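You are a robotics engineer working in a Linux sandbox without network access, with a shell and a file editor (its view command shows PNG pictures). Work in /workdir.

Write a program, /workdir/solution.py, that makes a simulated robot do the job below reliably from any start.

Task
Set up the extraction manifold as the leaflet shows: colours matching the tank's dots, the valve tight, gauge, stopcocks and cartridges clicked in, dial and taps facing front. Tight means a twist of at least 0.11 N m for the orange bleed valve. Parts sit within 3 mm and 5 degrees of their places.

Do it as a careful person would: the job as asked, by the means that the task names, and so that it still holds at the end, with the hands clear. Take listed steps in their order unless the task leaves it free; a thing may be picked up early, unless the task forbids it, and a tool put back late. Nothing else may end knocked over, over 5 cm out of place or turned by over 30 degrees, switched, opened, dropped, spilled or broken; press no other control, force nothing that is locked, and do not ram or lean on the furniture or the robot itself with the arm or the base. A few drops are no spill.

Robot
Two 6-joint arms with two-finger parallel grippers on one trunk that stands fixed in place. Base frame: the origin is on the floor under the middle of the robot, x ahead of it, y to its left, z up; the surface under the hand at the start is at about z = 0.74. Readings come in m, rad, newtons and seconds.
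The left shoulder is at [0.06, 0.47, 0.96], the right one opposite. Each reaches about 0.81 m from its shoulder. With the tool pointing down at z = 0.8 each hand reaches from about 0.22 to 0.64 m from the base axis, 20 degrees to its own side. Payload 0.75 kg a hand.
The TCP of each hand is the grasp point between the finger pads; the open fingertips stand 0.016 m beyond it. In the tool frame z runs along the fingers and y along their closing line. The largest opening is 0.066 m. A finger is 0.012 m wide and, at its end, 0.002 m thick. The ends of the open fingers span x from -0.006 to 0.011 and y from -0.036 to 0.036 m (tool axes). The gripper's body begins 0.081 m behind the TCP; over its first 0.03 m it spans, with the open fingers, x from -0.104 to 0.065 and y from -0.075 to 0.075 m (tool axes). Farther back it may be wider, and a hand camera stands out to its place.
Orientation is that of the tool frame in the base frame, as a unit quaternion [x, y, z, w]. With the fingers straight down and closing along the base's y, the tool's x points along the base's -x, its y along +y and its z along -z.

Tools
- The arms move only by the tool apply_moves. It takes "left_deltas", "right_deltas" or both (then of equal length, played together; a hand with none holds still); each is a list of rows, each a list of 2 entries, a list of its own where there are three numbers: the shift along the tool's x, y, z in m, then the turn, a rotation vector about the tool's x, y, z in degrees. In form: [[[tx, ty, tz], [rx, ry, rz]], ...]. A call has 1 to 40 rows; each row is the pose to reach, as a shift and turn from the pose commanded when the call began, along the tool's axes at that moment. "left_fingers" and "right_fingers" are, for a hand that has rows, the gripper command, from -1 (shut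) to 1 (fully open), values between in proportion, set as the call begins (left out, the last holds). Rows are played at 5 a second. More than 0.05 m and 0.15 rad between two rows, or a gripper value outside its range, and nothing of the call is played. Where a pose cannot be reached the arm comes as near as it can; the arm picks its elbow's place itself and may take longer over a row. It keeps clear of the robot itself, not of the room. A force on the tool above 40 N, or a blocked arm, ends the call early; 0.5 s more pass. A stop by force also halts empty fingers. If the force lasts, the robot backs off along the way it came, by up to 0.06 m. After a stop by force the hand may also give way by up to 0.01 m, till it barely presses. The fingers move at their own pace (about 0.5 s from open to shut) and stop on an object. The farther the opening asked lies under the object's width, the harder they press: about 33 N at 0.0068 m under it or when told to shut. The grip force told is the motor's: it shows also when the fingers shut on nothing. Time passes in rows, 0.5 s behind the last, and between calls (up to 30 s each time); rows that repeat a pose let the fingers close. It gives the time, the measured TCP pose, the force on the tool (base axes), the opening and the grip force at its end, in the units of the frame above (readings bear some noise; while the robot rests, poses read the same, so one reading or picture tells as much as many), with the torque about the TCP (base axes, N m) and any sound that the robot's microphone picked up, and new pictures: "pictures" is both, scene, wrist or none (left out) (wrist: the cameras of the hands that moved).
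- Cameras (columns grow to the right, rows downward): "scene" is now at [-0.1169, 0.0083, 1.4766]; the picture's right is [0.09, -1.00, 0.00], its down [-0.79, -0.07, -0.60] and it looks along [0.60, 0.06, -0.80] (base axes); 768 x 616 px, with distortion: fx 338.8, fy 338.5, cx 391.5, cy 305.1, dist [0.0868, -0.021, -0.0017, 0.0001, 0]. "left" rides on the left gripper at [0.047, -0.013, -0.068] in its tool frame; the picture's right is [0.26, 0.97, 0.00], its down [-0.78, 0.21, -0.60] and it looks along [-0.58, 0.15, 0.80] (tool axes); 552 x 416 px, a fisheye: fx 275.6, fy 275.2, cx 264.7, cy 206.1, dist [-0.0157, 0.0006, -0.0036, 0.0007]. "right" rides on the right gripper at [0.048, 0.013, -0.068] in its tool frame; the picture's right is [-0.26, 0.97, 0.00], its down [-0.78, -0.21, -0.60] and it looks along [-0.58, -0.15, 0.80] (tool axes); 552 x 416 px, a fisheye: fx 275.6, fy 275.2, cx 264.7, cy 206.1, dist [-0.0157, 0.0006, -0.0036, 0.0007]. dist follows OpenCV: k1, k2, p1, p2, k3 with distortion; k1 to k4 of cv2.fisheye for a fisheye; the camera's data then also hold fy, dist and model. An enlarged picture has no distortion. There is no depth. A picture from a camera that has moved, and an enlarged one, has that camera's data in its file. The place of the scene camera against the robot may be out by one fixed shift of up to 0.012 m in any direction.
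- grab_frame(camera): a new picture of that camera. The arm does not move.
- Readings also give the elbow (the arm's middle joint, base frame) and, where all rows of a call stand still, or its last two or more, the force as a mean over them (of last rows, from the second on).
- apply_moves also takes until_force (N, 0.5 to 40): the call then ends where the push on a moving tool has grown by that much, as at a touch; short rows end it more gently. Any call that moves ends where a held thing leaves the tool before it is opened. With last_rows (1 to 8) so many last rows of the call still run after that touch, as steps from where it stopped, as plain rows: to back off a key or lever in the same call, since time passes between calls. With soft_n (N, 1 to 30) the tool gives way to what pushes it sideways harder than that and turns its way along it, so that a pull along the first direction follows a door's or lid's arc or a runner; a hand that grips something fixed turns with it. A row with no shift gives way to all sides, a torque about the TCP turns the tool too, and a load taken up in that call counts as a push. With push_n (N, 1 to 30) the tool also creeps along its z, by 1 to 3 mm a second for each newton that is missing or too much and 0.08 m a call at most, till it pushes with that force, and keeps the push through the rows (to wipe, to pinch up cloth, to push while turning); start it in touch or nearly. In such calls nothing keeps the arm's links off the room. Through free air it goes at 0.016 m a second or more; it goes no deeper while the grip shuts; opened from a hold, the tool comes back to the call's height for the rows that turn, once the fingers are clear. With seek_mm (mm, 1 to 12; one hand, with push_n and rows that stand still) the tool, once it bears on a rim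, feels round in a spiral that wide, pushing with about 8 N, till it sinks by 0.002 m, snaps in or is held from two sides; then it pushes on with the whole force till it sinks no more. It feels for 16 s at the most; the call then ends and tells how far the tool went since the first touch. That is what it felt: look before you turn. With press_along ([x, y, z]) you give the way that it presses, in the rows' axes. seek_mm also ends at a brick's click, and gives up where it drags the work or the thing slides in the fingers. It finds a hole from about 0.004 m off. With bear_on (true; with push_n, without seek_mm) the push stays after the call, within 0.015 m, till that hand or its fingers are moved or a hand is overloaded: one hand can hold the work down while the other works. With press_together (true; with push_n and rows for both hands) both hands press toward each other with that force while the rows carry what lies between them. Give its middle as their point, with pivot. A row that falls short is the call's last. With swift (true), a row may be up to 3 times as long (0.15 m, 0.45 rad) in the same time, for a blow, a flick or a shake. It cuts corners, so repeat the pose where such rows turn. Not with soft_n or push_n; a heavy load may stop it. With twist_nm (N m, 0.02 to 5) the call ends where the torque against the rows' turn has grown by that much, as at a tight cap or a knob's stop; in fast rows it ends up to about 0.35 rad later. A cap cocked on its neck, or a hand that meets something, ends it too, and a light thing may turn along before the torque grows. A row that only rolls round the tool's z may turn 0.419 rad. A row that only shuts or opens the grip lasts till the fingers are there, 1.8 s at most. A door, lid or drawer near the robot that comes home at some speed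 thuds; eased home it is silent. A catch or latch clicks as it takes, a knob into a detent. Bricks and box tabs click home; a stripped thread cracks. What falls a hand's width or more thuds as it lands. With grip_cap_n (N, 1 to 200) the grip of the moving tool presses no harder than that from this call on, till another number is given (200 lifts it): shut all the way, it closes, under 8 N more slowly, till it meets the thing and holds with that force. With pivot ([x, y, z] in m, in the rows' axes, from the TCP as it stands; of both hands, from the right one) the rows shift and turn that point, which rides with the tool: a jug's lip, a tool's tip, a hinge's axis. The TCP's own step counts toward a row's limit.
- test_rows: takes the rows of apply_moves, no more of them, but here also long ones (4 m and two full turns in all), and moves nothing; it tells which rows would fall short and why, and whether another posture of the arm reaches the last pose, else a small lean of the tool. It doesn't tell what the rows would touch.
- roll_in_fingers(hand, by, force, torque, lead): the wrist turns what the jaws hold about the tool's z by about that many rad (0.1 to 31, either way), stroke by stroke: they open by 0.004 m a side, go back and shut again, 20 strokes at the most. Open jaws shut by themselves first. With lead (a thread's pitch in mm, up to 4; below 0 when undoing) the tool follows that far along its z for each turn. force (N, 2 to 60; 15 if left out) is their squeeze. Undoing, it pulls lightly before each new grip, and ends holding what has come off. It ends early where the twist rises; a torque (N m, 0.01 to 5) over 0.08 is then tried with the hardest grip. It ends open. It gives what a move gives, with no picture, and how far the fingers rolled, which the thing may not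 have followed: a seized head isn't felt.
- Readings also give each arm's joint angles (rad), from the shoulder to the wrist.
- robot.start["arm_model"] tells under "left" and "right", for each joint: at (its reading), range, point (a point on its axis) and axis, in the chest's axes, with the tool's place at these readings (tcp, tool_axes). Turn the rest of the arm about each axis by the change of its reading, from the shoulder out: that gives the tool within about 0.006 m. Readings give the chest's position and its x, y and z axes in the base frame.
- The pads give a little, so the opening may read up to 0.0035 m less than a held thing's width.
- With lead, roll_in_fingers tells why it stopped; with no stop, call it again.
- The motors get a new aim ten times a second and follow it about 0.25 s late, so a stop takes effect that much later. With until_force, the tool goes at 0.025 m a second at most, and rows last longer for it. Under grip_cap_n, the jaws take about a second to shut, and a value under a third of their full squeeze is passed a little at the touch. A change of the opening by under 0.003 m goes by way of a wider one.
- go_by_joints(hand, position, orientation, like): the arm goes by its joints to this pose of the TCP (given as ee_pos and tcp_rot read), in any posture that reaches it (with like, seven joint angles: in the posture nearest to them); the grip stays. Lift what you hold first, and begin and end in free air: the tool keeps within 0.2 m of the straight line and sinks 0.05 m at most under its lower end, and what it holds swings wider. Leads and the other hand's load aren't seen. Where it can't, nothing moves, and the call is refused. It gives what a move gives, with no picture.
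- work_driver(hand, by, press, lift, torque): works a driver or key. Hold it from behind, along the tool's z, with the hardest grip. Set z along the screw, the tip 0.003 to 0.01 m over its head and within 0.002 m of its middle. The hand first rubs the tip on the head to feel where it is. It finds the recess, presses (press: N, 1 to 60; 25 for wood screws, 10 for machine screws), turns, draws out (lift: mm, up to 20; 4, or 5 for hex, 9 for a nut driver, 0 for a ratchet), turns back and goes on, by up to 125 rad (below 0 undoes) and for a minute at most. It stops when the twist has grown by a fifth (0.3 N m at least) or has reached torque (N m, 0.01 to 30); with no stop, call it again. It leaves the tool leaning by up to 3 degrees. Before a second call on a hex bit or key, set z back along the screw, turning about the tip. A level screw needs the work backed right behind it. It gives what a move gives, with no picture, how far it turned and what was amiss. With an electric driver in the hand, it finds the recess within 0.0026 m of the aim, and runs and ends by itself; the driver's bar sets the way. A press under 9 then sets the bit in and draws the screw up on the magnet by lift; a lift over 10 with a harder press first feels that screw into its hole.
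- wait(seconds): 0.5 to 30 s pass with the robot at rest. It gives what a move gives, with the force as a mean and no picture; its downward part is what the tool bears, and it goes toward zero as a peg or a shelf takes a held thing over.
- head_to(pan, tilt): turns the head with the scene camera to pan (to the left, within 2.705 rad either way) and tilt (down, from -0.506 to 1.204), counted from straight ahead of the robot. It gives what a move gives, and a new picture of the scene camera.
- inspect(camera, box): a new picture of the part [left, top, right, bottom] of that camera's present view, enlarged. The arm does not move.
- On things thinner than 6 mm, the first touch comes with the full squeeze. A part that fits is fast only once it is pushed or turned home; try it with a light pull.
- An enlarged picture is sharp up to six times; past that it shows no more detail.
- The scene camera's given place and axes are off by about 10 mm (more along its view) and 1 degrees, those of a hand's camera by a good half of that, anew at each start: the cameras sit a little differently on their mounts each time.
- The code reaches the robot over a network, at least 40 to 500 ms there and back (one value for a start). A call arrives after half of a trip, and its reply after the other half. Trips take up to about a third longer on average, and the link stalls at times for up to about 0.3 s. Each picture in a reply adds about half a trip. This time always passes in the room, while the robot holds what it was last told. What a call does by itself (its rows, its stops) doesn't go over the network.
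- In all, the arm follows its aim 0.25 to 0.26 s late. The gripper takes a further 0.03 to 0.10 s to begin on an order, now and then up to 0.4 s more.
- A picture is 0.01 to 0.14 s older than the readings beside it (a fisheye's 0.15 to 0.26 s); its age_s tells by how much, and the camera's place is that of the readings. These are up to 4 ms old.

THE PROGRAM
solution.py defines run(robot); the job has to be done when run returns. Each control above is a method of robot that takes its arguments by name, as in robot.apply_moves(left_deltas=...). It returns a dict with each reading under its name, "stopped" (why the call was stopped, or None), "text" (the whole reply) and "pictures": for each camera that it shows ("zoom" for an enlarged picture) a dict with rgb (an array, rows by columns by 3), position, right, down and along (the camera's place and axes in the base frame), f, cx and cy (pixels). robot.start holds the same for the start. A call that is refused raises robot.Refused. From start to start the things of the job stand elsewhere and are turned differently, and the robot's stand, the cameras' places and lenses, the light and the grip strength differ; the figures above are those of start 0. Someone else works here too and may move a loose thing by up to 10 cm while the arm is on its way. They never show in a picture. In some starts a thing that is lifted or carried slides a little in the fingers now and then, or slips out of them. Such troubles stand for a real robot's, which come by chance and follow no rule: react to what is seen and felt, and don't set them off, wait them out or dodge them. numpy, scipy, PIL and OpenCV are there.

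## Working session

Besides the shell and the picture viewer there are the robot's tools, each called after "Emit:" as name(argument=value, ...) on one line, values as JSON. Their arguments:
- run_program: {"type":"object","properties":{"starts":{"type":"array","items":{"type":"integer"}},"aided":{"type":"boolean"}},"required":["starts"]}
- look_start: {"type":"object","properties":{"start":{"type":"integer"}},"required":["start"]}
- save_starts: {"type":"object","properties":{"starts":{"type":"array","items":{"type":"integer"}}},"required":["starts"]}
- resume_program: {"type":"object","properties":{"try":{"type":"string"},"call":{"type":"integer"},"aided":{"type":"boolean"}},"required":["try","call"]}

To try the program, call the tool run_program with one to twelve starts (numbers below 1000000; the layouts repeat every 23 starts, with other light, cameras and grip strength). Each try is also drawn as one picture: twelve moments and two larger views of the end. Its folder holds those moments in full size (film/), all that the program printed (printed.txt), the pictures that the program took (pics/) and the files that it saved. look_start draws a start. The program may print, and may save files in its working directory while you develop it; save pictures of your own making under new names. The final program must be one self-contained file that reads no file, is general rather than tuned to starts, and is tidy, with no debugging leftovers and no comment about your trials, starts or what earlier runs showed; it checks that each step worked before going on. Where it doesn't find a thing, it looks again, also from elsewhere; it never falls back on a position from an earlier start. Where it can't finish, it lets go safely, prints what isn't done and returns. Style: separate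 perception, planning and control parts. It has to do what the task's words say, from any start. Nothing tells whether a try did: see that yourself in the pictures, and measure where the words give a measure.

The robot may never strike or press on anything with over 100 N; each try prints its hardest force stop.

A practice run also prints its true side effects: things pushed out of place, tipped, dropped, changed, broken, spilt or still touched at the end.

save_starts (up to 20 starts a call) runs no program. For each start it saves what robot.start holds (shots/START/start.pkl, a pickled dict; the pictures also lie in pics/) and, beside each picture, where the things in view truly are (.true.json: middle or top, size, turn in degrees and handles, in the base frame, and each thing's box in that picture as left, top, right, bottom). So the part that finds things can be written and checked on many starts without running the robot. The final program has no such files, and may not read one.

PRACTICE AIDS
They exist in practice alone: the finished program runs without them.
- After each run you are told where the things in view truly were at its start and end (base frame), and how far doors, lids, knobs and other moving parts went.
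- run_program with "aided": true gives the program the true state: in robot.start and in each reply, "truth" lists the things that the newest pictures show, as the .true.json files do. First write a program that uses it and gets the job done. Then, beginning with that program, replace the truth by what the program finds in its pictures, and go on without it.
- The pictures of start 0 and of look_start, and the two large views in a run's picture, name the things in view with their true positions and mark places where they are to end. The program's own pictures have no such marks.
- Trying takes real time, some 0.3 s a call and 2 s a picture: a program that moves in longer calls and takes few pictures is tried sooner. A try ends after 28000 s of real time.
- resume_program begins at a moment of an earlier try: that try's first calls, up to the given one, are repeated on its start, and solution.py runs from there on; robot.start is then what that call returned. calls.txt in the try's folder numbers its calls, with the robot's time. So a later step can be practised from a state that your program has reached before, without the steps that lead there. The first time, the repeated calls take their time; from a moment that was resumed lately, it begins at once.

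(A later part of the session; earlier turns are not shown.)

```bash
cd /workdir; cat dev/src/d_fit.py
```

```text
# ======================================================================================
# Perception: fitting shapes to pictures
# ======================================================================================


def ramp(value, low, high):
    return np.clip((value - low) / (high - low), 0, 1)


def paint_scores(rgb):
    """How much each pixel (0 to 1) looks like each paint; the paint is the last index."""
    hsv = cv2.cvtColor(np.ascontiguousarray(rgb, np.float32), cv2.COLOR_RGB2HSV)
    hue, sat, val = hsv[..., 0], hsv[..., 1], hsv[..., 2]

    def hue_near(middle, sure, possible):
        return ramp(np.abs((hue - middle + 180) % 360 - 180), possible, sure)

    lit = ramp(val, 0.10, 0.18)
    out = np.empty(hue.shape + (15,), np.float32)
    out[..., UNKNOWN] = out[..., HOLE] = out[..., GLASS] = 1
    out[..., RED] = hue_near(356, 11, 19) * ramp(sat, 0.3, 0.5) * lit
    out[..., ORANGE] = hue_near(21, 8, 15) * ramp(sat, 0.35, 0.55) * lit
    out[..., YELLOW] = hue_near(46, 9, 16) * ramp(sat, 0.3, 0.5) * lit
    out[..., BRASS] = hue_near(42, 13, 22) * ramp(sat, 0.3, 0.5) * ramp(val, 0.06, 0.14)
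    out[..., GREEN] = hue_near(135, 20, 33) * ramp(sat, 0.25, 0.45) * lit
    out[..., BLUE] = hue_near(225, 10, 17) * ramp(sat, 0.25, 0.55) * lit
    out[..., WHITE] = ramp(sat, 0.32, 0.2) * ramp(val, 0.35, 0.6)
    out[..., BLACK] = out[..., ROBOT] = ramp(val, 0.42, 0.24) * ramp(sat * val, 0.14, 0.07)
    out[..., GREY] = ramp(sat, 0.32, 0.2) * ramp(val, 0.68, 0.55) * ramp(val, 0.08, 0.16)
    out[..., MINT] = hue_near(140, 40, 65) * ramp(sat, 0.02, 0.07) * ramp(sat, 0.4, 0.28) * ramp(val, 0.35, 0.5)
    out[..., TABLE] = hue_near(209, 14, 25) * ramp(sat, 0.12, 0.22) * ramp(sat, 0.68, 0.55)
    return out


def spread(shift, turn):
    """A pose's covariance from the deviations of its shift (mm) and its turn (degrees), each one number or three."""
    return np.diag(np.r_[np.broadcast_to(shift, 3) * MM, np.broadcast_to(turn, 3) * DEG] ** 2)


class Frame:
    """A pose that rides on a parent. A thing is a frame with a shape."""

    def __init__(self, local=None, parent=None, shape=None):
        self.state = np.eye(4) if local is None else local.copy()
        self.parent, self.shape = parent, shape

    @property
    def local(self):
        return self.state

    @property
    def world(self):
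        return self.local if self.parent is None else self.parent.world @ self.local

    def line(self):
        """This frame and all that it rides on."""
        return [self] + (self.parent.line() if self.parent else [])

    def rides_on(self, other):
        return other in self.line()

    def nudge(self, step):
        self.state = nudged(self.state, step)

    def gain(self):
        """The frame's shift and turn, in its own axes, for each number of a nudge."""
        return np.eye(6)


class Joints(Frame):
    """The tool's pose by an arm's joint readings. What is unsure here are the readings' offsets."""

    def __init__(self, chain, parent):
        super().__init__(parent=parent)
        self.chain, self.state, self.angles, self._known = chain, np.zeros(6), np.zeros(6), (None, None)

    @property
    def local(self):
        q = self.angles + self.state
        if not np.array_equal(q, self._known[0]):
            self._known = q, self.chain.forward(q)
        return self._known[1]

    def nudge(self, step):
        self.state = self.state + step

    def gain(self):
        return np.kron(np.eye(2), self.local[:3, :3].T) @ self.chain.jacobian(self.angles + self.state)


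class Belief:
    """How unsure the frames are, all together: one covariance with six rows for each."""

    def __init__(self):
        self.frames, self.cov = [], np.zeros((0, 0))

    def rows(self, frames):
        return np.concatenate([6 * self.frames.index(f) + np.arange(6) for f in frames])

    def doubt(self, frame, cov, keep=0.0):
        """Keep this share of what is known of the frame's error, and add a new one."""
        if frame not in self.frames:
            self.frames.append(frame)
            self.cov = np.pad(self.cov, (0, 6))
        rows = self.rows([frame])
        self.cov[rows] *= keep
        self.cov[:, rows] *= keep
        self.cov[np.ix_(rows, rows)] += cov

    def _sway(self, carrier, place):
        """How a place that rides on the carrier moves, in its own axes, with each of the unsure numbers."""
        out = np.zeros((6, len(self.cov)))
        for frame in carrier.line() if carrier else []:
            if frame in self.frames:
                D = inv(place) @ frame.world
                R = D[:3, :3]
                out[:, self.rows([frame])] = np.block([[R, skew(D[:3, 3]) @ R], [np.zeros((3, 3)), R]]) @ frame.gain()
        return out

    def between(self, frame, other, place):
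        """The covariance of a place on the frame as seen from the other frame."""
        sway = self._sway(frame, place) - self._sway(other, place)
        return sway @ self.cov @ sway.T

    def attach(self, frame, parent):
        """Let the frame ride on another parent from now on, without moving it."""
        place = frame.world
        change = np.eye(len(self.cov))
        change[self.rows([frame])] = self._sway(frame, place) - self._sway(parent, place)
        self.cov = change @ self.cov @ change.T
        frame.state, frame.parent = (inv(parent.world) @ place if parent else place), parent

    def learn(self, frames, step, cov):
        """These frames were nudged by the step and are now as sure as cov says; let the others follow."""
        rows = self.rows(frames)
        before = self.cov[np.ix_(rows, rows)]
        gain = np.linalg.solve(before, self.cov[rows]).T
        for frame, follow in zip(self.frames, (gain @ step).reshape(-1, 6)):
            if frame not in frames:
                frame.nudge(follow)
        self.cov = self.cov - gain @ (before - cov) @ gain.T
        self.cov = (self.cov + self.cov.T) / 2

    def observe(self, frame, other, place, wanted, noise):
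        """Learn that a place on the frame lies as wanted, seen from the other frame, within the noise."""
        sway = self._sway(frame, place) - self._sway(other, place)
        gain = self.cov @ sway.T @ np.linalg.inv(sway @ self.cov @ sway.T + noise)
        for each, step in zip(self.frames, (gain @ step_between(place, wanted)).reshape(-1, 6)):
            each.nudge(step)
        self.cov = self.cov - gain @ sway @ self.cov
        self.cov = (self.cov + self.cov.T) / 2


class View:
    """An enlarged picture (these have no distortion) and the frame of the camera that took it."""

    def __init__(self, picture, camera):
        self.image = picture['rgb'].astype(np.float32) / 255
        self.f, self.centre = picture['f'], np.array([picture['cx'], picture['cy']]) - 0.5
        self.size = np.array(self.image.shape[1::-1])
        self.camera = camera
        self._blurred, self._scores = {}, {}

    def project(self, points):
        p = apply(inv(self.camera.world), points)
        return self.centre + self.f * p[..., :2] / np.maximum(p[..., 2:], 1e-6)

    def rays(self, pixels):
        p = (np.asarray(pixels, float) - self.centre) / self.f
        return unit(np.concatenate([p, np.ones(p.shape[:-1] + (1,))], -1)) @ self.camera.world[:3, :3].T

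    def at_height(self, pixels, z):
        eye, rays = self.camera.world[:3, 3], self.rays(pixels)
        return eye + rays * (z - eye[2]) / rays[..., 2:]

    def holds(self, pixels, margin=0):
        return ((pixels >= margin) & (pixels <= self.size - 1 - margin)).all(-1)

    def colours(self, pixels, blur):
        blur = round(blur * 2) / 2
        if blur not in self._blurred:
            self._blurred[blur] = cv2.GaussianBlur(self.image, (0, 0), max(blur, 0.6))
        if pixels is None:
            return self._blurred[blur]
        return cv2.remap(self._blurred[blur], pixels.astype(np.float32), None, cv2.INTER_LINEAR,
                         borderMode=cv2.BORDER_REPLICATE)

    def paints_within(self, radius):
        """Coarse maps of where each paint is near, followed by maps of where something else is near."""
        cell = max(1, round(radius / 2))
        fine = max(1, min(cell, 2))
        if fine not in self._scores:
            self._scores[fine] = paint_scores(cv2.resize(self.colours(None, 0.6), None, fx=1 / fine, fy=1 / fine,
                                                         interpolation=cv2.INTER_AREA))
        scores = np.dstack([self._scores[fine], 1 - self._scores[fine]])
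        scores = cv2.dilate(scores, np.ones((math.ceil(cell / fine),) * 2, np.uint8))
        scores = cv2.resize(scores, None, fx=fine / cell, fy=fine / cell, interpolation=cv2.INTER_NEAREST_EXACT)
        scores = cv2.GaussianBlur(cv2.dilate(scores, np.ones((3, 3), np.uint8)), (3, 3), 0)
        return cell, np.pad(scores, ((1, 1), (1, 1), (0, 0)), constant_values=0.2)

    def cast(self, things, pixels):
        """Distance, paint and index of the thing that each pixel should show."""
        eye, rays = self.camera.world[:3, 3], self.rays(pixels)
        depth, paint, owner = np.full(len(rays), np.inf), np.full(len(rays), UNKNOWN), np.full(len(rays), -1)
        for k, thing in enumerate(things):
            T = inv(thing.world)
            own_eye, own_rays = apply(T, eye), rays @ T[:3, :3].T
            way = thing.shape.middle - own_eye
            near = np.flatnonzero(way @ way - np.maximum(own_rays @ way, 0) ** 2 < thing.shape.reach ** 2)
            if len(near):
                t, p = thing.shape.cast(own_eye, own_rays[near])
                front = t < depth[near]
                near = near[front]
                depth[near], paint[near], owner[near] = t[front], p[front], k
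        return depth, paint, owner


class Edges:
    """The edge points of some things that a view should show, with the paints at their two sides."""

    def __init__(self, view, targets, things, spacing=9):
        self.view, self.targets = view, targets
        C = view.camera.world
        eye = C[:3, 3]
        found = []
        for k, thing in enumerate(targets):
            T = thing.world
            own, along = thing.shape.outline(apply(inv(T), eye), spacing / view.f)
            found.append(np.column_stack([own, apply(T, own), along @ T[:3, :3].T, np.full(len(own), k)]))
        found = np.vstack(found)
        index = np.flatnonzero(((found[:, 3:6] - eye) @ C[:3, 2] > 0.02) & view.holds(view.project(found[:, 3:6]), 4))
        own, points, along, owner = np.hsplit(found[index], [3, 6, 9])
        pixels = view.project(points)
        normals = unit(view.project(points + along * 1e-5) - pixels)[:, ::-1] * [1, -1]
        distance = np.linalg.norm(points - eye, axis=1)
        gap = np.clip(0.35 * MM * view.f / distance, 1.5, 4)[:, None]
        depth, paint, _ = view.cast(things, np.vstack([pixels, pixels + gap * normals, pixels - gap * normals]))
        depth, paint = depth.reshape(3, -1), paint.reshape(3, -1)
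        clear = (depth[0] > distance - 0.4 * MM) & (depth[1:].min(0) > distance - 2 * MM - 6 * gap[:, 0] * distance / view.f)
        keep = clear & (paint[1] != paint[2]) & ~np.isin(paint[1:], VAGUE).all(0)
        self.index, self.own, self.owner = index[keep], own[keep], owner[keep, 0].astype(int)
        self.points, self.pixels, self.normals = points[keep], pixels[keep], normals[keep]
        self.paints, self.scale = paint[1:, keep], view.f / distance[keep]

    def __len__(self):
        return len(self.points)

    def search(self, reach):
        """Look along the normals, so many pixels far, for the three likeliest edges at each point."""
        step = max(0.7, reach / 14)
        side = max(2, round(2.1 / step))
        n = math.ceil(reach / step) + side
        line = self.pixels[:, None] + self.normals[:, None] * (np.arange(-n, n + 1) * step)[None, :, None]
        across = self.normals[:, None, ::-1] * [1.5, -1.5]
        rgb = sum(self.view.colours(line + s * across, 0.6 * step) for s in (-1, 0, 1)) / 3
        change = np.linalg.norm(rgb[:, 2:] - rgb[:, :-2], axis=2)
        level = rgb[:, 1:-1].max(2)
        scores, rows = paint_scores(rgb), np.arange(len(self))
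        first, second = scores[rows, :, self.paints[0]], scores[rows, :, self.paints[1]]
        vague = np.isin(self.paints, VAGUE)[..., None]
        first, second = np.where(vague[0], 1 - 0.8 * second, first), np.where(vague[1], 1 - 0.8 * first, second)
        before, here, after = (change[:, side - 1 + k:change.shape[1] - side + 1 + k] for k in (-1, 0, 1))
        worth = (ramp(here / (0.15 + level[:, side - 1:level.shape[1] - side + 1]), 0.02, 0.2)
                 * (0.03 + first[:, 2 * side:]) * (0.15 + second[:, :-2 * side])
                 * (here > before) * (here >= after) * self.view.holds(line[:, side:-side], 2))
        worth = worth * np.sqrt(here / (here.max(1, keepdims=True) + 1e-6))
        best = np.argsort(-worth, axis=1)[:, :3]
        before, here, after, self.worth = (np.take_along_axis(v, best, 1) for v in (before, here, after, worth))
        fine = np.clip(0.5 * (before - after) / np.minimum(before - 2 * here + after, -1e-9), -0.5, 0.5)
        self.offsets = (best - (n - side) + fine) * step

    def likeness(self, places, radius):
        """For each set of places of the points: how many find their two paints within the radius."""
        cell, maps = self.view.paints_within(radius)
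        vague = np.isin(self.paints, VAGUE)
        wanted = np.where(vague, self.paints[::-1] + 15, self.paints)
        found = 1
        for side, sign in enumerate((1, -1)):
            at = ((places + sign * 0.8 * radius * self.normals + 0.5) / cell + 1).astype(np.int32)
            found = found * maps[np.clip(at[..., 1], 0, maps.shape[0] - 1), np.clip(at[..., 0], 0, maps.shape[1] - 1), wanted[side]]
        return found.sum(-1)

    def slopes(self, frames, way=None):
        """How far each point moves along its normal (or another way in the picture) for a step of each frame."""
        C = self.view.camera.world
        p = apply(inv(C), self.points)
        way = self.normals if way is None else np.broadcast_to(way, self.normals.shape)
        pull = np.column_stack([way, -(way * p[:, :2]).sum(1) / p[:, 2]])
        pull = (pull * self.view.f / p[:, 2:]) @ C[:3, :3].T
        columns = []
        for frame in frames:
            T = frame.world
            sign = np.array([t.rides_on(frame) for t in self.targets], float)[self.owner] - self.view.camera.rides_on(frame)
            own = pull @ T[:3, :3]
            columns.append(sign[:, None] * np.hstack([own, np.cross(apply(inv(T), self.points), own)]) @ frame.gain())
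        return np.hstack(columns)


class Fit:
    """Moves the unsure frames until the shapes' edges lie on the edges in the pictures. Ends with keep or undo.

    A sighting is a view and the things to trace in it; any of the things given besides may hide them.
    """

    ALIKE = 5.0

    def __init__(self, belief, sightings, things):
        self.belief, self.sightings, self.things = belief, sightings, things
        carriers = {f for view, targets in sightings for end in [view.camera] + targets for f in end.line()}
        self.frames = [f for f in belief.frames if f in carriers]
        self.before = [f.state for f in self.frames]
        rows = belief.rows(self.frames)
        self.cov = belief.cov[np.ix_(rows, rows)]
        self.prior = self.info = np.linalg.inv(self.cov)
        self.step, self.edges = np.zeros(len(rows)), []

    def _trace(self, spacing):
        return [e for e in (Edges(view, targets, self.things, spacing) for view, targets in self.sightings) if len(e) > 3]

    def _nudge(self, step):
        self.step = self.step + step
        for frame, own in zip(self.frames, step.reshape(-1, 6)):
            frame.nudge(own)

    def hunt(self, tries=1000):
        """A rough search through all that the belief allows, for when the edges may be far off."""
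        edges = self._trace(14)
        if not edges:
            return self
        root = np.linalg.cholesky(self.cov)
        slopes = [np.stack([e.slopes(self.frames, way) for way in np.eye(2)], 1) @ root for e in edges]
        flat = np.concatenate(slopes).reshape(-1, len(root))
        sizes, ways = np.linalg.eigh(flat.T @ flat / len(flat))
        ways = ways[:, sizes > min(0.25, 0.5 * sizes[-1])]
        slopes = [s @ ways for s in slopes]
        ranges = [math.sqrt(np.median((s ** 2).sum((1, 2)))) for s in slopes]
        rng, best, width = np.random.default_rng(0), np.zeros((1, ways.shape[1])), 1.0
        while width * max(ranges) > 5:
            draws = best[rng.integers(len(best), size=tries)] + width * rng.normal(size=(tries, best.shape[1]))
            draws = np.vstack([best, draws])
            score = -0.0015 * len(flat) * (draws ** 2).sum(1)
            for e, s, r in zip(edges, slopes, ranges):
                places = e.pixels + (draws @ s.reshape(-1, best.shape[1]).T).reshape(len(draws), -1, 2)
                score = score + e.likeness(places, max(3.0, 0.3 * width * r))
            best = draws[np.argsort(-score)[:12]]
            width, tries = width * 0.55, 400
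        self._nudge(root @ ways @ best[0])
        return self

    def run(self, reaches=(14, 9, 5, 4)):
        """One round for each reach: how many pixels an edge may lie from where it is expected."""
        for reach in reaches:
            self.edges = self._trace(9)
            if self.edges:
                self._round(reach)
        return self

    def _round(self, reach):
        for e in self.edges:
            e.search(reach)
        J = np.vstack([e.slopes(self.frames) for e in self.edges])
        offsets, worth, scale = (np.concatenate([getattr(e, n) for e in self.edges]) for n in ('offsets', 'worth', 'scale'))
        noise = np.hypot(max(0.45, reach / 20), 0.1 * MM * scale)
        step = np.zeros(len(self.step))
        for share in (0.6, 0.4, 0.25, 0.15, 0.1, 0.05, 0, 0):
            width = np.hypot(share * reach, 1.5 * noise)
            near = worth * np.exp(-0.5 * ((offsets - (J @ step)[:, None]) / width[:, None]) ** 2)
            total = near.sum(1)
            weight = total / (total + 0.12) / (self.ALIKE * (noise ** 2 + (0.2 * share * reach) ** 2))
            aim = (near * offsets).sum(1) / (total + 1e-12)
            self.info = self.prior + J.T @ (J * weight[:, None])
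            step = np.linalg.solve(self.info, J.T @ (weight * aim) - self.prior @ self.step)
        self._nudge(step)
        for e, t in zip(self.edges, np.split(total, np.cumsum([len(e) for e in self.edges])[:-1])):
            e.matched = t > 0.12

    def support(self, thing, view=None):
        """The share of the thing's expected edge points that were found, and how many were expected."""
        found = [e.matched[e.owner == e.targets.index(thing)] for e in self.edges
                 if view in (None, e.view) and thing in e.targets]
        found = np.concatenate(found) if found else np.zeros(0)
        return float(found.sum() / max(len(found), 1)), len(found)

    def surprise(self):
        """By how many deviations the frames had to move."""
        return math.sqrt(self.step @ self.prior @ self.step)

    def keep(self):
        self.belief.learn(self.frames, self.step, np.linalg.inv(self.info))

    def undo(self):
        for frame, state in zip(self.frames, self.before):
            frame.state = state
```

```bash
cd /workdir; cat dev/src/e1_arm.py dev/src/e2_eyes.py dev/src/f_world.py dev/src/g_plan.py
```

```text
# ======================================================================================
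# Perception: what is where
# ======================================================================================

SIDES = {'left': 1, 'right': -1}


def camera_pose(picture):
    axes = np.column_stack([picture['right'], picture['down'], picture['along']])
    return pose(picture['position'], Rotation.from_matrix(axes).as_matrix())


def tool_pose(reply, side):
    return pose(reply[f'{side}_ee_pos'], Rotation.from_quat(reply[f'{side}_tcp_rot']).as_matrix())


class Arm:
    """Where an arm truly is: its readings, their offsets, and a slack that changes as it moves."""

    SLACK = spread(0.8, 0.22)
    JITTER = spread(0.1, 0.04)

    def __init__(self, side, start, belief):
        self.side, self.belief = side, belief
        self.chain = Chain(start['arm_model'][side], np.array(start['chest position']))
        self.base = Frame()
        self.joints = Joints(self.chain, self.base)
        self.tool = Frame(parent=self.joints, shape=palm_shape(SIDES[side]))
        self.camera = Frame(inv(tool_pose(start, side)) @ camera_pose(start['pictures'][side]), self.tool)
        self.fingers = [Frame(parent=self.tool, shape=finger_shape(k)) for k in (-1, 1)]
        self.limbs = [Frame(parent=self.base, shape=limb_shape(300)) for _ in range(2)]
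        self.body = self.fingers + [self.tool] + self.limbs
        belief.doubt(self.base, spread(3, 0.1))
        belief.doubt(self.joints, np.diag(np.array([1.0, 1.0, 1.3, 2.2, 2.2, 2.2]) * DEG) ** 2)
        belief.doubt(self.tool, self.SLACK)
        belief.doubt(self.camera, spread((3.5, 3.5, 6), 0.6))
        self.width = WIDEST
        self.read(start)

    @property
    def angles(self):
        return self.joints.angles

    def read(self, reply):
        q = np.array(reply[f'{self.side}_joint angles'])[Chain.USED]
        reading = tool_pose(reply, self.side)
        for _ in range(2):
            T = self.chain.forward(q)
            weights = np.r_[[1 / (0.1 * MM)] * 3, [1 / (0.04 * DEG)] * 3]
            miss = np.r_[reading[:3, 3] - T[:3, 3], rotvec(reading[:3, :3] @ T[:3, :3].T)] * weights
            J = self.chain.jacobian(q) * weights[:, None]
            q = q + np.linalg.solve(J.T @ J + np.eye(6) / (0.1 * DEG) ** 2, J.T @ miss)
        travel = norm((q - self.angles) * [1, 1, 1, 0.5, 0.7, 0.3])
        if travel > 3e-4:
            keep = math.exp(-travel / 0.8)
            self.tool.state = nudged(np.eye(4), keep * step_between(np.eye(4), self.tool.state))
            self.belief.doubt(self.tool, (1 - keep ** 2) * self.SLACK + self.JITTER, keep)
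        self.joints.angles, self.width = q, reply[f'{self.side}_gripper_width']
        for k, finger in zip((-1, 1), self.fingers):
            finger.state = pose((0, k * self.width / 2, 0))
        points = self.chain.links(q + self.joints.state)[0]
        for limb, a, b in zip(self.limbs, points[1:], points[2:]):
            limb.state = pose(a, frame_along(b - a))

    def angles_for(self, T):
        """The joint readings at which the tool truly has this pose (or each of a stack of poses)."""
        return self.chain.inverse(inv(self.base.world) @ T @ inv(self.tool.local)) - self.joints.state

    def pose_at(self, q):
        return self.base.world @ self.chain.forward(q + self.joints.state) @ self.tool.local


class Eyes:
    """Takes enlarged pictures of places."""

    def __init__(self, link, cameras):
        self.link, self.cameras = link, cameras
        self.lenses = dict(link.robot.start['pictures'])

    def pixels(self, name, points):
        """Where points lie in a camera's whole picture."""
        lens, p = self.lenses[name], apply(inv(self.cameras[name].world), points)
        off = np.maximum(np.hypot(p[:, 0], p[:, 1]), 1e-9)
        angle, k = np.arctan2(off, p[:, 2]), lens['dist']
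        if lens['model'] == 'fisheye':
            out = angle * (1 + k[0] * angle ** 2 + k[1] * angle ** 4)
        else:
            out = np.tan(np.minimum(angle, 1.05))
            out = out * (1 + k[0] * out ** 2 + k[1] * out ** 4)
        return [lens['cx'], lens['cy']] + lens['f'] * p[:, :2] * (out / off)[:, None]

    def zoom(self, name, points, margin=8 * MM):
        """A view that holds the points, or None where they are not in the camera's picture."""
        camera, lens = self.cameras[name], self.lenses[name]
        size = np.array(lens['rgb'].shape[1::-1])
        pixels = self.pixels(name, points)
        pad = lens['f'] * margin / np.linalg.norm(points - camera.world[:3, 3], axis=1).min()
        low, high = np.maximum(pixels.min(0) - pad, 0), np.minimum(pixels.max(0) + pad, size)
        if (high - low < 4).any():
            return None
        half = np.maximum((high - low) / 2, size.min() / 12)
        middle = np.clip((low + high) / 2, half, size - half)
        box = [int(v) for v in np.r_[middle - half, middle + half]]
        return View(self.link.call('inspect', camera=name, box=box)['pictures']['zoom'], camera)


class Thing(Frame):
    def __init__(self, name, shape, found=False):
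        super().__init__(shape=shape)
        self.name, self.found = name, found

    def points(self):
        return apply(self.world, self.shape.hull)


class Part(Thing):
    def __init__(self, kind, colour=None):
        super().__init__(f'{COLOURS[colour]} {kind.name}' if colour else kind.name, kind.shape(colour))
        self.kind, self.colour, self.seated = kind, colour, False


class World:
    """All that is believed of the room, and the looks that improve it."""

    def __init__(self, link):
        start = link.robot.start
        self.belief = Belief()
        self.arms = {side: Arm(side, start, self.belief) for side in SIDES}
        link.arms = list(self.arms.values())
        self.camera = Frame()
        self.eyes = Eyes(link, {'scene': self.camera, **{side: arm.camera for side, arm in self.arms.items()}})
        top = TABLE_TOP / MM
        self.table = Thing('table', slab_shape((0, 1100), (-900, 900), (top - 40, top), TABLE), True)
        self.stand = Thing('stand', slab_shape((-300, 185), (-700, 700), (700, 840), ROBOT), True)
        self.back = Thing('leaflet and tub', slab_shape((205, 400), (-480, 330), (0, 300), GLASS))
        self.table_front = None
        self.tank, self.tray, self.mat = Thing('tank', tank_shape()), Thing('tray', tray_shape()), Thing('mat', mat_shape())
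        self.back.parent = self.tank
        self.parts = {}
        for kind in make_kinds().values():
            for colour in COLOURS if kind.name in ('tube', 'stopcock', 'cartridge') else [None]:
                self.parts[kind.name, colour] = Part(kind, colour)

    def things(self, besides=None):
        fixed = [self.table, self.stand, self.back, self.tank, self.tray, self.mat]
        return [thing for thing in fixed + list(self.parts.values()) if thing.found and thing is not besides]

    def scenery(self):
        return self.things() + [piece for arm in self.arms.values() for piece in arm.body]

    def put(self, thing, place, cov):
        """Forget what was known of the thing's pose, and believe this."""
        thing.state, thing.parent, thing.found = place.copy(), None, True
        self.belief.doubt(thing, cov)

    def carrier(self, part):
        """What a part sits on in the end, and its pose there."""
        y, rack = SEATS.get(part.colour, 0), self.parts['rack', None]
        carrier, y, z = {
            'valve': (self.tank, PORT_Y, PORT_TOP - 11),
            'gauge': (self.tank, -PORT_Y, PORT_TOP - 11),
            'rack': (self.tank, 0, TANK_FLOOR),
            'tube': (rack, y * np.sign(rack.world[1, 1]), RACK_FLOOR),
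            'lid': (self.tank, 0, RIM - LID_SKIRT),
            'stopcock': (self.parts['lid', None], y, LID_PORT - 6.4),
            'cartridge': (self.parts.get(('stopcock', part.colour)), 0, STOPCOCK_TOP - 9)}[part.kind.name]
        return carrier, pose((0, y * MM, z * MM))

    def seat(self, part):
        carrier, local = self.carrier(part)
        return carrier.world @ local

    def study(self, targets, cameras, aim=None, margin=10 * MM):
        """Take pictures of the aim and fit the targets to them. The fit is still to be kept or undone."""
        aim = np.vstack([thing.points() for thing in targets]) if aim is None else aim
        views = {name: self.eyes.zoom(name, aim, margin) for name in cameras}
        sightings = [(view, targets + (self.arms[name].fingers if name in self.arms else []))
                     for name, view in views.items() if view]
        return Fit(self.belief, sightings, self.scenery()).hunt().run()

    def study_fingers(self, side):
        """Learn how the hand's camera sits from where it sees the fingers."""
        arm = self.arms[side]
        aim = np.vstack([apply(finger.world, finger.shape.corners[0]) for finger in arm.fingers])
        view = self.eyes.zoom(side, aim, 12 * MM)
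        fit = Fit(self.belief, [(view, arm.fingers)], arm.fingers).hunt(3000).run((20, 14, 9, 5, 4))
        good = min(fit.support(finger)[0] for finger in arm.fingers) > 0.6
        fit.keep() if good else fit.undo()
        return fit


# ======================================================================================
# Planning
# ======================================================================================


class Obstacles:
    """Things as they stand at one moment."""

    NEAR = 20 * MM

    def __init__(self, things):
        self.things = []
        for thing in things:
            corners = apply(thing.world, thing.shape.hull)
            self.things.append((thing.shape, inv(thing.world), corners.min(0) - self.NEAR, corners.max(0) + self.NEAR))

    def gaps(self, points):
        """How far each point is from the nearest thing, counted up to NEAR."""
        flat = points.reshape(-1, 3)
        gaps, least, most = np.full(len(flat), self.NEAR), flat.min(0), flat.max(0)
        for shape, back, low, high in self.things:
            if (least < high).all() and (most > low).all():
                near = np.flatnonzero(((flat > low) & (flat < high)).all(1))
                if len(near):
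                    gaps[near] = np.minimum(gaps[near], shape.distance(apply(back, flat[near])))
        return gaps.reshape(points.shape[:-1])


class Probes:
    """Points all over a hand, and how much room each should have."""

    def __init__(self, arm):
        fingers = []
        for finger in arm.fingers:
            fine, coarse = finger.shape.skin(4 * MM), finger.shape.skin(12 * MM)
            fingers.append(np.vstack([fine[fine[:, 2] > -22 * MM], coarse[coarse[:, 2] <= -22 * MM]]))
        palm = arm.tool.shape.skin(18 * MM)
        self.shut = np.vstack(fingers + [palm])
        self.sides = np.repeat([-1, 1, 0], [len(points) for points in fingers + [palm]])
        self.margins = np.minimum(0.5 * MM + 0.055 * (FINGERTIP[2] - self.shut[:, 2]), 9 * MM)
        self.corners = np.vstack([self.shut[self.shut[:, 2] > 15 * MM][::4], arm.tool.shape.hull])

    def at(self, opening):
        return self.shut + np.outer(self.sides, EY * opening / 2)


@dataclasses.dataclass
class Access:
    """How wide the fingers open at a part, and where the hand comes from or goes to."""
    opening: float
    back: np.ndarray
    cost: float


@dataclasses.dataclass
class Leg:
    """One hand takes a part to its seat, or sets it down on the way there."""
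    side: str
    grasp: np.ndarray
    width: float
    taking: Access
    target: np.ndarray
    final: bool


class Planner:
    """Finds grasps, places to change the grasp or the hand, and ways there."""

    BACK, LIFT = 35 * MM, 40 * MM
    ROOM = 0.05
    DETOUR = 2.5

    def __init__(self, world):
        self.world = world
        self.probes = {side: Probes(arm) for side, arm in world.arms.items()}

    def effort(self, side, tools, rises):
        """The cost of each tool pose for an arm, by its posture there and above; infinite where it is out of reach."""
        arm = self.world.arms[side]
        above = tools.copy()
        above[:, 2, 3] += rises
        q = arm.angles_for(tools)
        room = np.minimum(arm.chain.room(q), arm.chain.room(arm.angles_for(above)))
        lowest = (tools[:, 2, :3] @ self.probes[side].corners.T).min(1) + tools[:, 2, 3]
        lean = np.arccos(np.clip(-tools[:, 2, 2], -1, 1))
        cost = 0.7 * lean ** 2 + 1.5 * ramp(room, 0.35, 0) ** 2 + 0.25 * q[:, 3] ** 2 + 0.04 * q[:, 5] ** 2
        return np.where((room > self.ROOM) & (lowest > TABLE_TOP), cost, np.inf)

    def access(self, side, tool, width, obstacles, own):
        """The best way for open fingers to come to a tool pose or leave it, or None. Own is the part between them."""
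        arm, probes, best = self.world.arms[side], self.probes[side], None
        ways = [-tool[:3, 2], unit(EZ - tool[:3, 2]), EZ]
        for gap, narrow in ((7 * MM, 0), (4 * MM, 0.25), (2.5 * MM, 0.6)):
            if best and best.cost <= narrow:
                break
            points = apply(tool, probes.at(width + 2 * gap))
            there = (obstacles.gaps(points) - probes.margins).min()
            for k, way in enumerate(ways if there > 0 else []):
                if arm.chain.room(arm.angles_for(shifted(tool, way * self.BACK))) < self.ROOM:
                    continue
                swept = points + np.linspace(0.15, 1, 5)[:, None, None] * way * self.BACK
                spare = min(there, (obstacles.gaps(swept) - probes.margins).min())
                cost = narrow + 0.05 * k + float(ramp(spare, 4 * MM, 0)) ** 2
                if spare > 0 and (not best or cost < best.cost) and own.gaps(swept).min() > 1.5 * MM:
                    best = Access(width + 2 * gap, way * self.BACK, cost)
                    if spare == there:
                        break
        return best

    def stations(self, part, attitudes):
        """Poses in which the part can be set down on the free table, with a cost for each."""
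        world = self.world
        obstacles = Obstacles([t for t in world.things(part) if t is not world.table])
        tank = world.tank.world[:3, 3]
        spots = np.array([(x, y, TABLE_TOP) for x in np.arange(world.table_front + 55 * MM, tank[0] - 0.1, 0.03)
                          for y in np.arange(-0.2, 0.21, 0.04)])
        found = []
        if part.kind.bulky:
            if world.mat.found:
                spots = np.vstack([spots, world.mat.world[:3, 3]])
            skin = part.shape.skin(15 * MM)
            skin = skin[skin[:, 2] < 20 * MM] + EZ * 9 * MM
            for yaw in Kind.HEADINGS * DEG:
                turned = skin @ rot_z(yaw).T
                free = obstacles.gaps(spots[:, None] + turned).min(1) > 8 * MM
                found += [(pose(spot, rot_z(yaw)), 0.0) for spot in spots[free]]
            return found
        ring = np.array([(r * math.cos(a), r * math.sin(a), 5 * MM) for r in (0, 0.02, 0.045) for a in np.arange(8) * math.pi / 4])
        spots = spots[obstacles.gaps(spots[:, None] + ring).min(1) > 15 * MM]
        for spot in sorted(spots, key=lambda p: math.hypot(p[0] - 0.38, p[1]))[:1]:
            for k, attitude in enumerate(attitudes):
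                for yaw in Kind.HEADINGS * DEG:
                    R = rot_z(yaw) @ attitude
                    place = spot - (R @ part.shape.middle) * [1, 1, 0] - EZ * (part.shape.hull @ R[2]).min()
                    found.append((pose(place, R), 0.5 * (k > 0)))
        return found

    def leg(self, part):
        """The first leg of the cheapest way of the part to its seat, or None."""
        kind = part.kind
        lying = [R for R in kind.rests if 0.9 > R[2, 2] > -0.9]
        stages = [lambda: [], lambda: self.stations(part, kind.rests[:1])]
        if lying:
            stages.append(lambda: self.stations(part, kind.rests[:1] + lying))
        best = None
        for legs, stations in enumerate(stages, 1):
            if best is None or best[0] > (legs - 1) * self.DETOUR + 1.5:
                best = self._search(part, stations()) or best

    def _search(self, part, stations):
        """Places and grasps form a graph. Room for the hand is only checked where the cheapest way needs it."""
        kind, sides, seat = part.kind, list(self.world.arms), self.world.seat(part)
        seats = [seat @ pose(rotation=rot_z(yaw)) for yaw in kind.yaws]
        places = np.array([part.world] + seats + [place for place, _ in stations])
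        goal = np.repeat([False, True, False], [1, len(seats), len(stations)])
        toll = np.r_[np.inf, np.zeros(len(seats)), [self.DETOUR + cost for _, cost in stations]]
        tools = (places[:, None] @ kind.grasps).reshape(-1, 4, 4)
        keys = np.round(tools[:, :3].reshape(-1, 12) @ np.sqrt(np.arange(2, 14)), 7)
        _, first, index = np.unique(keys, return_index=True, return_inverse=True)
        rises = np.where(goal, kind.rise, self.LIFT)[first // len(kind.grasps)]
        costs = np.concatenate([self.effort(side, tools[first], rises) for side in sides])
        index = np.hstack([index.reshape(len(places), -1) + k * len(first) for k in range(len(sides))])
        blind = 3 * np.maximum(0.25 - kind.leans, 0)
        extra = np.tile(kind.costs / 2 + np.outer(goal, blind), len(sides))
        useful = np.isfinite(costs[index]).sum(0) > 1
        columns, index, extra = np.flatnonzero(useful), index[:, useful], extra[:, useful]
        obstacles, checked = Obstacles(self.world.things(part)), {}
        while useful.any():
            table = costs[index] + extra
            left, steps = np.where(goal, 0, np.inf), []
            for _ in range(4 if stations else 1):
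                onward = table + (left + toll)[:, None]
                steps.append(onward.argmin(0))
                total = table + onward.min(0)
                steps.append(total.argmin(1))
                left = np.where(goal, 0, total.min(1))
            if not np.isfinite(left[0]):
                return None
            way, place = [], 0
            while not goal[place]:
                column = steps.pop()[place]
                way += [(place, column), (steps[-1][column], column)]
                place = steps.pop()[column]
            new = [(place, column) for place, column in way if index[place, column] not in checked]
            for place, column in new:
                side, g = divmod(columns[column], len(kind.grasps))
                own = Obstacles([Frame(places[place], shape=part.shape)])
                access = self.access(sides[side], places[place] @ kind.grasps[g], kind.widths[g], obstacles, own)
                checked[index[place, column]] = access
                costs[index[place, column]] += access.cost if access else np.inf
            if not new:
                target, column = way[1]
                side, g = divmod(columns[column], len(kind.grasps))
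                return left[0], Leg(sides[side], kind.grasps[g], kind.widths[g], checked[index[0, column]],
                                    places[target], bool(goal[target]))
        return None

    def swing(self, part, opening):
        """The best arc of tool poses, about the origin of a seated knob, for turning it clockwise; and the hand."""
        seat, obstacles, best = self.world.seat(part)[:3, 3], Obstacles(self.world.things(part)), (0, None, None)
        headings = np.arange(180, -180, -5) * DEG
        for (side, arm), lean in itertools.product(self.world.arms.items(), np.arange(0, 51, 10) * DEG):
            arc = np.array([pose(EZ * 25 * MM - R @ [1.5 * MM, 0, 11 * MM], R) for R in (leaning(h, lean) for h in headings)])
            tools, probes = pose(seat) @ arc, self.probes[side]
            q = arm.angles_for(tools)
            free = arm.chain.room(q) > 0.1
            for k in np.flatnonzero(free):
                free[k] = (obstacles.gaps(apply(tools[k], probes.at(opening))) - probes.margins).min() > 3 * MM
            first = 0
            for k in range(len(arc)):
                if not free[k] or not free[k - 1] or np.abs(q[k] - q[k - 1]).max() > 0.25:
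                    first = k
                worth = min(k - first, 24) * (1 - 0.75 * lean)
                if worth > best[0]:
                    best = worth, side, arc[max(first, k - 24):k + 1]
        return best[1:]

    def way(self, side, goal, load=None):
        """Joint angles that lead to the goal over all that is between: the arm is raised at both ends as needed."""
        arm, probes = self.world.arms[side], self.probes[side]
        other = next(a for a in self.world.arms.values() if a is not arm)
        obstacles = Obstacles(self.world.things(load) + other.body)
        points, margins = probes.at(arm.width)[::2], probes.margins[::2]
        if load:
            skin = apply(load.local, load.shape.skin((14 if load.kind.bulky else 7) * MM))
            points, margins = np.vstack([points, skin]), np.r_[margins, np.full(len(skin), 2 * MM)]
        ends = [(obstacles.gaps(apply(arm.pose_at(q), points)) - margins).min() for q in (arm.angles, goal)]
        raised, best = np.array([0, -1, 0, 0, 0, 0]), None
        for up, down in sorted(itertools.product((0, 0.08, 0.17, 0.28, 0.42), repeat=2), key=sum):
            path = [arm.angles + up * raised] * (up > 0) + [goal + down * raised] * (down > 0) + [goal]
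            if (arm.chain.room(np.array(path)) < 0).any():
                continue
            poses = []
            for a, b in zip([arm.angles] + path, path):
                count = math.ceil(norm((b - a) * [0.6, 0.6, 0.4, 0.25, 0.25, 0.12]) / 0.015) + 1
                poses += [arm.pose_at(q) for q in np.linspace(a, b, count + 1)[1:]]
            poses = np.array(poses)
            spare = (obstacles.gaps(points @ poses[:, :3, :3].transpose(0, 2, 1) + poses[:, None, :3, 3]) - margins).min(1)
            wanted = np.full(len(poses), 9 * MM)
            for end, T in zip(ends, (arm.tool.world, poses[-1])):
                wanted = np.minimum(wanted, end - 2 * MM + 0.08 * np.linalg.norm(poses[:, :3, 3] - T[:3, 3], axis=1))
            short = (wanted - spare).max()
            if short <= 0:
                return path
            if best is None or short < best[0]:
                best = short, path, spare.min()
        return best[1] if best and best[2] > min(0, *ends) - 2 * MM else None
```

```bash
cd /workdir; cat dev/src/h_hand.py dev/src/i_job.py
```

```text
# ======================================================================================
# Control
# ======================================================================================


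class Mishap(Exception):
    """A step did not work."""


class Link:
    """Passes calls to the robot and keeps the arms' readings up to date."""

    def __init__(self, robot):
        self.robot, self.arms = robot, []

    def call(self, name, **arguments):
        try:
            reply = getattr(self.robot, name)(**arguments)
        except self.robot.Refused as refusal:
            raise Mishap(f'the robot refused: {refusal}') from None
        for arm in self.arms:
            if f'{arm.side}_ee_pos' in reply:
                arm.read(reply)
        return reply


class Hand:
    """Moves one arm.

    A joint follows its command only once that leads it by enough to overcome weight and friction. The lead is learnt,
    and a pose is met exactly by a last stroke in which every joint turns.
    """

    ROW_SHIFT, ROW_TURN = 0.04, 0.13
    LEAST = np.array([6, 8, 9, 11, 12, 10]) * 1e-3
    SCATTER = spread(0.25, 0.13)
    UNSURE = np.diag(np.tile([1.0, 3.5, 2.5, 1.5, 2.0, 1.0], 2) * 1e-3) ** 2

    def __init__(self, link, arm):
        self.link, self.arm, self.side, self.chain = link, arm, arm.side, arm.chain
        self.command, self.exact = arm.angles.copy(), False
        self.learnt, self.doubt = np.zeros(12), self.UNSURE.copy()
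        self.habit = np.ones(6)

    def lead(self, q, way):
        """By how much the commands must lead joints that arrive at these angles turning this way (-1, 0 or 1 each)."""
        points, _, tool = self.chain.links(q)
        lever = math.hypot(*(0.3 * points[2] + 0.5 * points[3] + 0.2 * tool[:3, 3] - points[1])[:2])
        weight = 1e-3 * np.array([0, -3 - 45 * lever, -7, 0, -1, 0]) + self.learnt[:6]
        friction = 1e-3 * np.array([2.6, 3 + 40 * lever, 8, 3.5, 4, 3]) + self.learnt[6:]
        return weight + way * friction

    def way_to(self, q):
        return np.sign(q - self.arm.angles) * (np.abs(q - self.arm.angles) > self.LEAST / 4)

    def stroke(self, q):
        """A short move through free air to these joint readings."""
        before, way = self.arm.angles, self.way_to(q)
        command = q + self.lead(q, way)
        T = self.chain.forward(command)
        reply = self.link.call('go_by_joints', hand=self.side, position=T[:3, 3].tolist(),
                               orientation=Rotation.from_matrix(T[:3, :3]).as_quat().tolist(),
                               like=np.insert(command, 2, 0.0).tolist())
        self.command, self.exact = command, not reply['stopped']
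        turned = way * (self.arm.angles - before) > self.LEAST / 2
        if self.exact and turned.any() and np.abs(q - self.arm.angles).max() < 0.04:
            slope = np.hstack([np.eye(6), np.diag(way)])[turned]
            back = np.linalg.inv(self.chain.jacobian(q))[turned]
            noise = back @ self.SCATTER @ back.T
            gain = self.doubt @ slope.T @ np.linalg.inv(slope @ self.doubt @ slope.T + noise)
            self.learnt += gain @ (q - self.arm.angles)[turned]
            self.doubt += 0.002 * self.UNSURE - gain @ slope @ self.doubt
        return reply

    def run_up(self, goal, start):
        """The start, moved so that every joint turns well on the way to the goal, but the tool strays as little as can be."""
        need = goal - start
        ways = np.array(list(itertools.product(*[[np.sign(n)] if abs(n) > least else [-1, 1] for n, least in zip(need, self.LEAST)])))
        turns = ways * np.maximum(ways * need, 1.5 * self.LEAST)
        stray = np.linalg.norm((turns - need) @ self.chain.jacobian(goal)[:3].T, axis=1)
        best = np.argmin(stray + 0.7 * MM * (ways != self.habit).sum(1))
        self.habit = ways[best]
        return goal - turns[best]

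    def angles_for(self, T):
        q = self.arm.angles_for(T)
        if np.min(self.chain.room(q)) < 0.005:
            raise Mishap('it is out of reach')
        return q

    def arrive(self, T, back):
        """Bring the tool exactly to a pose nearby, by a run-up that begins so far back."""
        goal = self.angles_for(T)
        self.stroke(self.run_up(goal, self.angles_for(shifted(T, back))))
        self.stroke(goal)

    def play(self, commands, **options):
        """One call through these joint commands."""
        origin = self.chain.forward(self.command)
        steps = [step_between(origin, self.chain.forward(q)) for q in commands]
        rows = [[step[:3].tolist(), (step[3:] / DEG).tolist()] for step in steps]
        reply = self.link.call('apply_moves', **{f'{self.side}_deltas': rows}, **options)
        self.command = commands[-1].copy()
        if reply['stopped'] or 'push_n' in options:
            self.command, self.exact = self.arm.angles.copy(), False
        return reply

    def rows_through(self, aims, pace=1.0):
        """Joint commands, one for each row, that go through the aims."""
        commands = [self.command]
        for aim in aims:
            count = 1
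            while True:
                rows = np.linspace(commands[-1], aim, count + 1)
                poses = [self.chain.forward(row) for row in rows]
                size = max(max(norm(s[:3]) / self.ROW_SHIFT, norm(s[3:]) / self.ROW_TURN)
                           for s in map(step_between, poses, poses[1:])) / pace
                if size <= 1:
                    break
                count = max(count + 1, math.ceil(count * size))
            commands += list(rows[1:])
        return commands[1:]

    def follow(self, path, pace=1.0, rest=0, **options):
        """Take the joint readings through the path."""
        aims, q = [], self.arm.angles
        for goal in path:
            way = np.sign(goal - q) * (np.abs(goal - q) > self.LEAST / 4)
            if not aims and np.abs(q + self.lead(q, way) - self.command).max() > 0.015:
                aims.append(q + self.lead(q, 0.7 * way))
            aims.append(goal + self.lead(goal, way))
            q = goal
        travel = min(1.0, norm(q - self.arm.angles) / 1.5)
        self.doubt = (1 - travel) * self.doubt + travel * self.UNSURE / 2
        commands = self.rows_through(aims, pace)
        commands += commands[-1:] * rest
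        for k in range(0, len(commands), 30):
            reply = self.play(commands[k:k + 30], **options)
            if reply['stopped']:
                break
        return reply

    def line(self, T, spacing=12 * MM):
        """Joint angles along the straight way from the tool's pose to this one."""
        here = self.arm.tool.world
        step = step_between(here, T)
        count = max(1, math.ceil(max(norm(step[:3]) / spacing, norm(step[3:]) / 0.1)))
        return self.angles_for(np.array([nudged(here, step * k / count) for k in range(1, count + 1)]))

    def press(self, force, **options):
        """Let the robot creep straight down until it presses with the force."""
        along = -self.arm.tool.world[2, :3]
        return self.play([self.command] * 3, push_n=force, press_along=along.tolist(), **options)

    def fingers(self, opening):
        return {f'{self.side}_fingers': float(np.clip(2 * opening / WIDEST - 1, -1, 1))}

    def grip(self, opening, **options):
        return self.play([self.command] * 3, **self.fingers(opening), **options)


# ======================================================================================
# The job
# ======================================================================================


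class Job:
    ORDER = ('valve', 'gauge', 'rack', 'tube', 'lid', 'stopcock', 'cartridge')
    CLICKING = ('gauge', 'stopcock', 'cartridge')
    HOVER, WATCH = 2.5 * MM, 14 * MM

    def __init__(self, robot):
        self.link = Link(robot)
        self.world = World(self.link)
        self.planner = Planner(self.world)
        self.hands = {side: Hand(self.link, arm) for side, arm in self.world.arms.items()}
        self.parked = set()

    # Moving about

    def travel(self, side, T, load=None, **options):
        hand = self.hands[side]
        self.park(*(other for other in SIDES if other != side))
        self.parked.discard(side)
        if not hand.exact:
            hand.stroke(hand.arm.angles)
        path = self.planner.way(side, hand.angles_for(T), load)
        if path is None:
            raise Mishap('no free way was found')
        reply = hand.follow(path, **options)
        if reply['stopped']:
            raise Mishap(reply['stopped'])

    def rest_pose(self, side):
        return pose([0.27, 0.42 * SIDES[side], 1.03], leaning(0, 0.15))

    def park(self, *sides):
        for side in sides:
            if side not in self.parked:
                hand = self.hands[side]
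                goal = hand.angles_for(self.rest_pose(side))
                hand.follow(self.planner.way(side, goal) or [goal])
                self.parked.add(side)

    # Getting to know the room

    def prepare(self):
        for side, hand in self.hands.items():
            hand.stroke(hand.arm.angles)
            self.park(side)
        picture = self.link.call('head_to', pan=0.0, tilt=0.88)['pictures']['scene']
        self.world.put(self.world.camera, camera_pose(picture), spread((7, 7, 12), 0.7))
        self.survey()
        for side, hand in self.hands.items():
            for opening in (16 * MM, WIDEST):
                hand.grip(opening)
                self.world.study_fingers(side)
            self.calibrate(side)

    def calibrate(self, side):
        world, s = self.world, SIDES[side]
        near = [world.parts['rack', None], world.parts['lid', None]] if s > 0 else [world.tray]
        near = [thing for thing in near if thing.found] or [world.tank]
        tank = world.tank.world[:3, 3]
        for targets, point, distance, heading, lean in (
                ([world.tank], tank + [0, s * 0.05, 0.09], 0.25, -0.6, 0.6),
                ([world.tank], tank + [0, s * 0.1, 0.09], 0.22, -1.3, 0.5),
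                (near, near[0].world[:3, 3] + EZ * 0.07, 0.23, 0.2, 0.3)):
            arm = world.arms[side]
            for more in (0, 0.15, 0.3, 0.45):
                R = leaning(s * heading, lean + more)
                T = pose(point - R @ (arm.camera.local[:3, 3] + unit([-0.12, 0, 1]) * distance), R)
                if arm.chain.room(arm.angles_for(T)) > 0.08:
                    self.travel(side, T, rest=1)
                    fit = world.study(targets, [side])
                    fit.keep() if fit.support(targets[0])[0] > 0.5 else fit.undo()
                    break

    # Taking and placing

    def neighbours(self, part, aim):
        middle = aim.mean(0)
        return [thing for thing in self.world.things(part) if thing.shape.traceable
                and thing.shape.distance(apply(inv(thing.world), middle[None]))[0] < 0.06 and thing in (self.world.tank, self.world.tray)]

    def take(self, part, leg):
        world, hand, back = self.world, self.hands[leg.side], leg.taking.back
        planned = part.world @ leg.grasp
        watch = shifted(planned, back + EZ * 20 * MM)
        if hand.chain.room(hand.arm.angles_for(watch)) < 0.02:
            watch = shifted(planned, back)
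        self.travel(leg.side, watch, rest=1, **hand.fingers(leg.taking.opening))
        fit = world.study([part] + self.neighbours(part, part.points()), [leg.side], part.points(), 15 * MM)
        if fit.support(part)[0] < 0.3:
            fit.undo()
            raise Mishap('it is not seen where it was')
        fit.keep()
        hand.arrive(part.world @ leg.grasp, back)
        hand.grip(0)
        if abs(hand.arm.width + 1.2 * MM - leg.width) > 2.5 * MM:
            raise Mishap('the fingers did not shut on it')
        world.belief.attach(part, hand.arm.tool)
        hand.follow(hand.line(shifted(hand.arm.tool.world, EZ * Planner.LIFT)))

    def bring(self, part, leg):
        """Carry the part until it hovers exactly over its target. Gives the target's pose, as it is learnt."""
        world, hand, kind = self.world, self.hands[leg.side], part.kind
        carrier = world.carrier(part)[0] if leg.final else world.table
        local = inv(carrier.world) @ leg.target
        depth, rise = (kind.depth, kind.rise) if leg.final else (0, 30 * MM)

        def tool_at(height):
            return shifted(carrier.world @ local, EZ * height) @ inv(part.local)

        def look(doubt):
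            world.belief.doubt(part, doubt, 1.0)
            mouth = apply(carrier.world @ local, [[0, 0, depth], [0, 0, depth - 8 * MM]])
            fit = world.study([part] + [carrier] * leg.final, [leg.side] + ['scene'] * leg.final, np.vstack([part.points(), mouth]))
            if fit.support(part)[0] < 0.3:
                fit.undo()
                raise Mishap('it is not seen in the fingers')
            fit.keep()

        self.travel(leg.side, tool_at(rise), part)
        if rise > depth + self.WATCH + 20 * MM:
            hand.follow(hand.line(tool_at(depth + self.WATCH + 10 * MM)))
        hand.arrive(tool_at(depth + self.WATCH), EZ * 10 * MM)
        look(spread(1, 1.5))
        for attempt in range(4):
            hand.arrive(tool_at(depth + self.HOVER), EZ * 10 * MM)
            if attempt == 0 and leg.final:
                look(spread(0.2, 0.3))
            miss = (inv(carrier.world @ local) @ part.world)[:3, 3]
            if norm(miss[:2]) < 0.5 * MM:
                break
        return tool_at

    def lower(self, hand, tool_at):
        """Let the part down until it bears lightly; gives how high it then is."""
        def height():
            return hand.arm.tool.world[2, 3] - tool_at(0)[2, 3]

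        aim = height()
        while aim > -6 * MM and height() - aim < 1.3 * MM:
            aim = max(aim - 12 * MM, 1.5 * MM) if aim > 3.5 * MM else aim - 1.6 * MM
            hand.follow([hand.angles_for(tool_at(aim))])
        return height()

    def let_go(self, part, leg):
        world, hand = self.world, self.hands[leg.side]
        world.belief.attach(part, None)
        access = self.planner.access(leg.side, hand.arm.tool.world, leg.width, Obstacles(world.things(part)), Obstacles([part]))
        access = access or Access(leg.width + 6 * MM, EZ * Planner.BACK, 0)
        hand.grip(access.opening)
        hand.follow(hand.line(shifted(hand.arm.tool.world, access.back)), rest=1)
        world.belief.doubt(part, spread(1, 1.5), 1.0)
        if leg.final:
            targets = [part, world.carrier(part)[0]]
        else:
            targets = [part]
            rest = part.world.copy()
            rest[:3, :3] = rot(np.cross(rest[:3, :3] @ leg.target[2, :3], EZ)) @ rest[:3, :3]
            rest[2, 3] = leg.target[2, 3]
        fit = world.study(targets, [leg.side, 'scene'], part.points())
        if fit.support(part)[0] < 0.3:
            fit.undo()
            raise Mishap('it did not stay where it was put')
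        fit.keep()

    def move(self, part):
        leg = self.planner.leg(part)
        if leg is None:
            raise Mishap('no way to grasp and place it was found')
        hand = self.hands[leg.side]
        self.take(part, leg)
        tool_at = self.bring(part, leg)
        if not leg.final:
            self.lower(hand, tool_at)
        elif part.kind.name in self.CLICKING:
            if 'snap' not in hand.press(9, seek_mm=2.5)['text']:
                raise Mishap('it did not click')
        elif part.kind.name == 'valve':
            self.screw(part, hand, tool_at)
        elif self.lower(hand, tool_at) > 6 * MM:
            raise Mishap('it did not go down')
        self.let_go(part, leg)
        part.seated = leg.final
```

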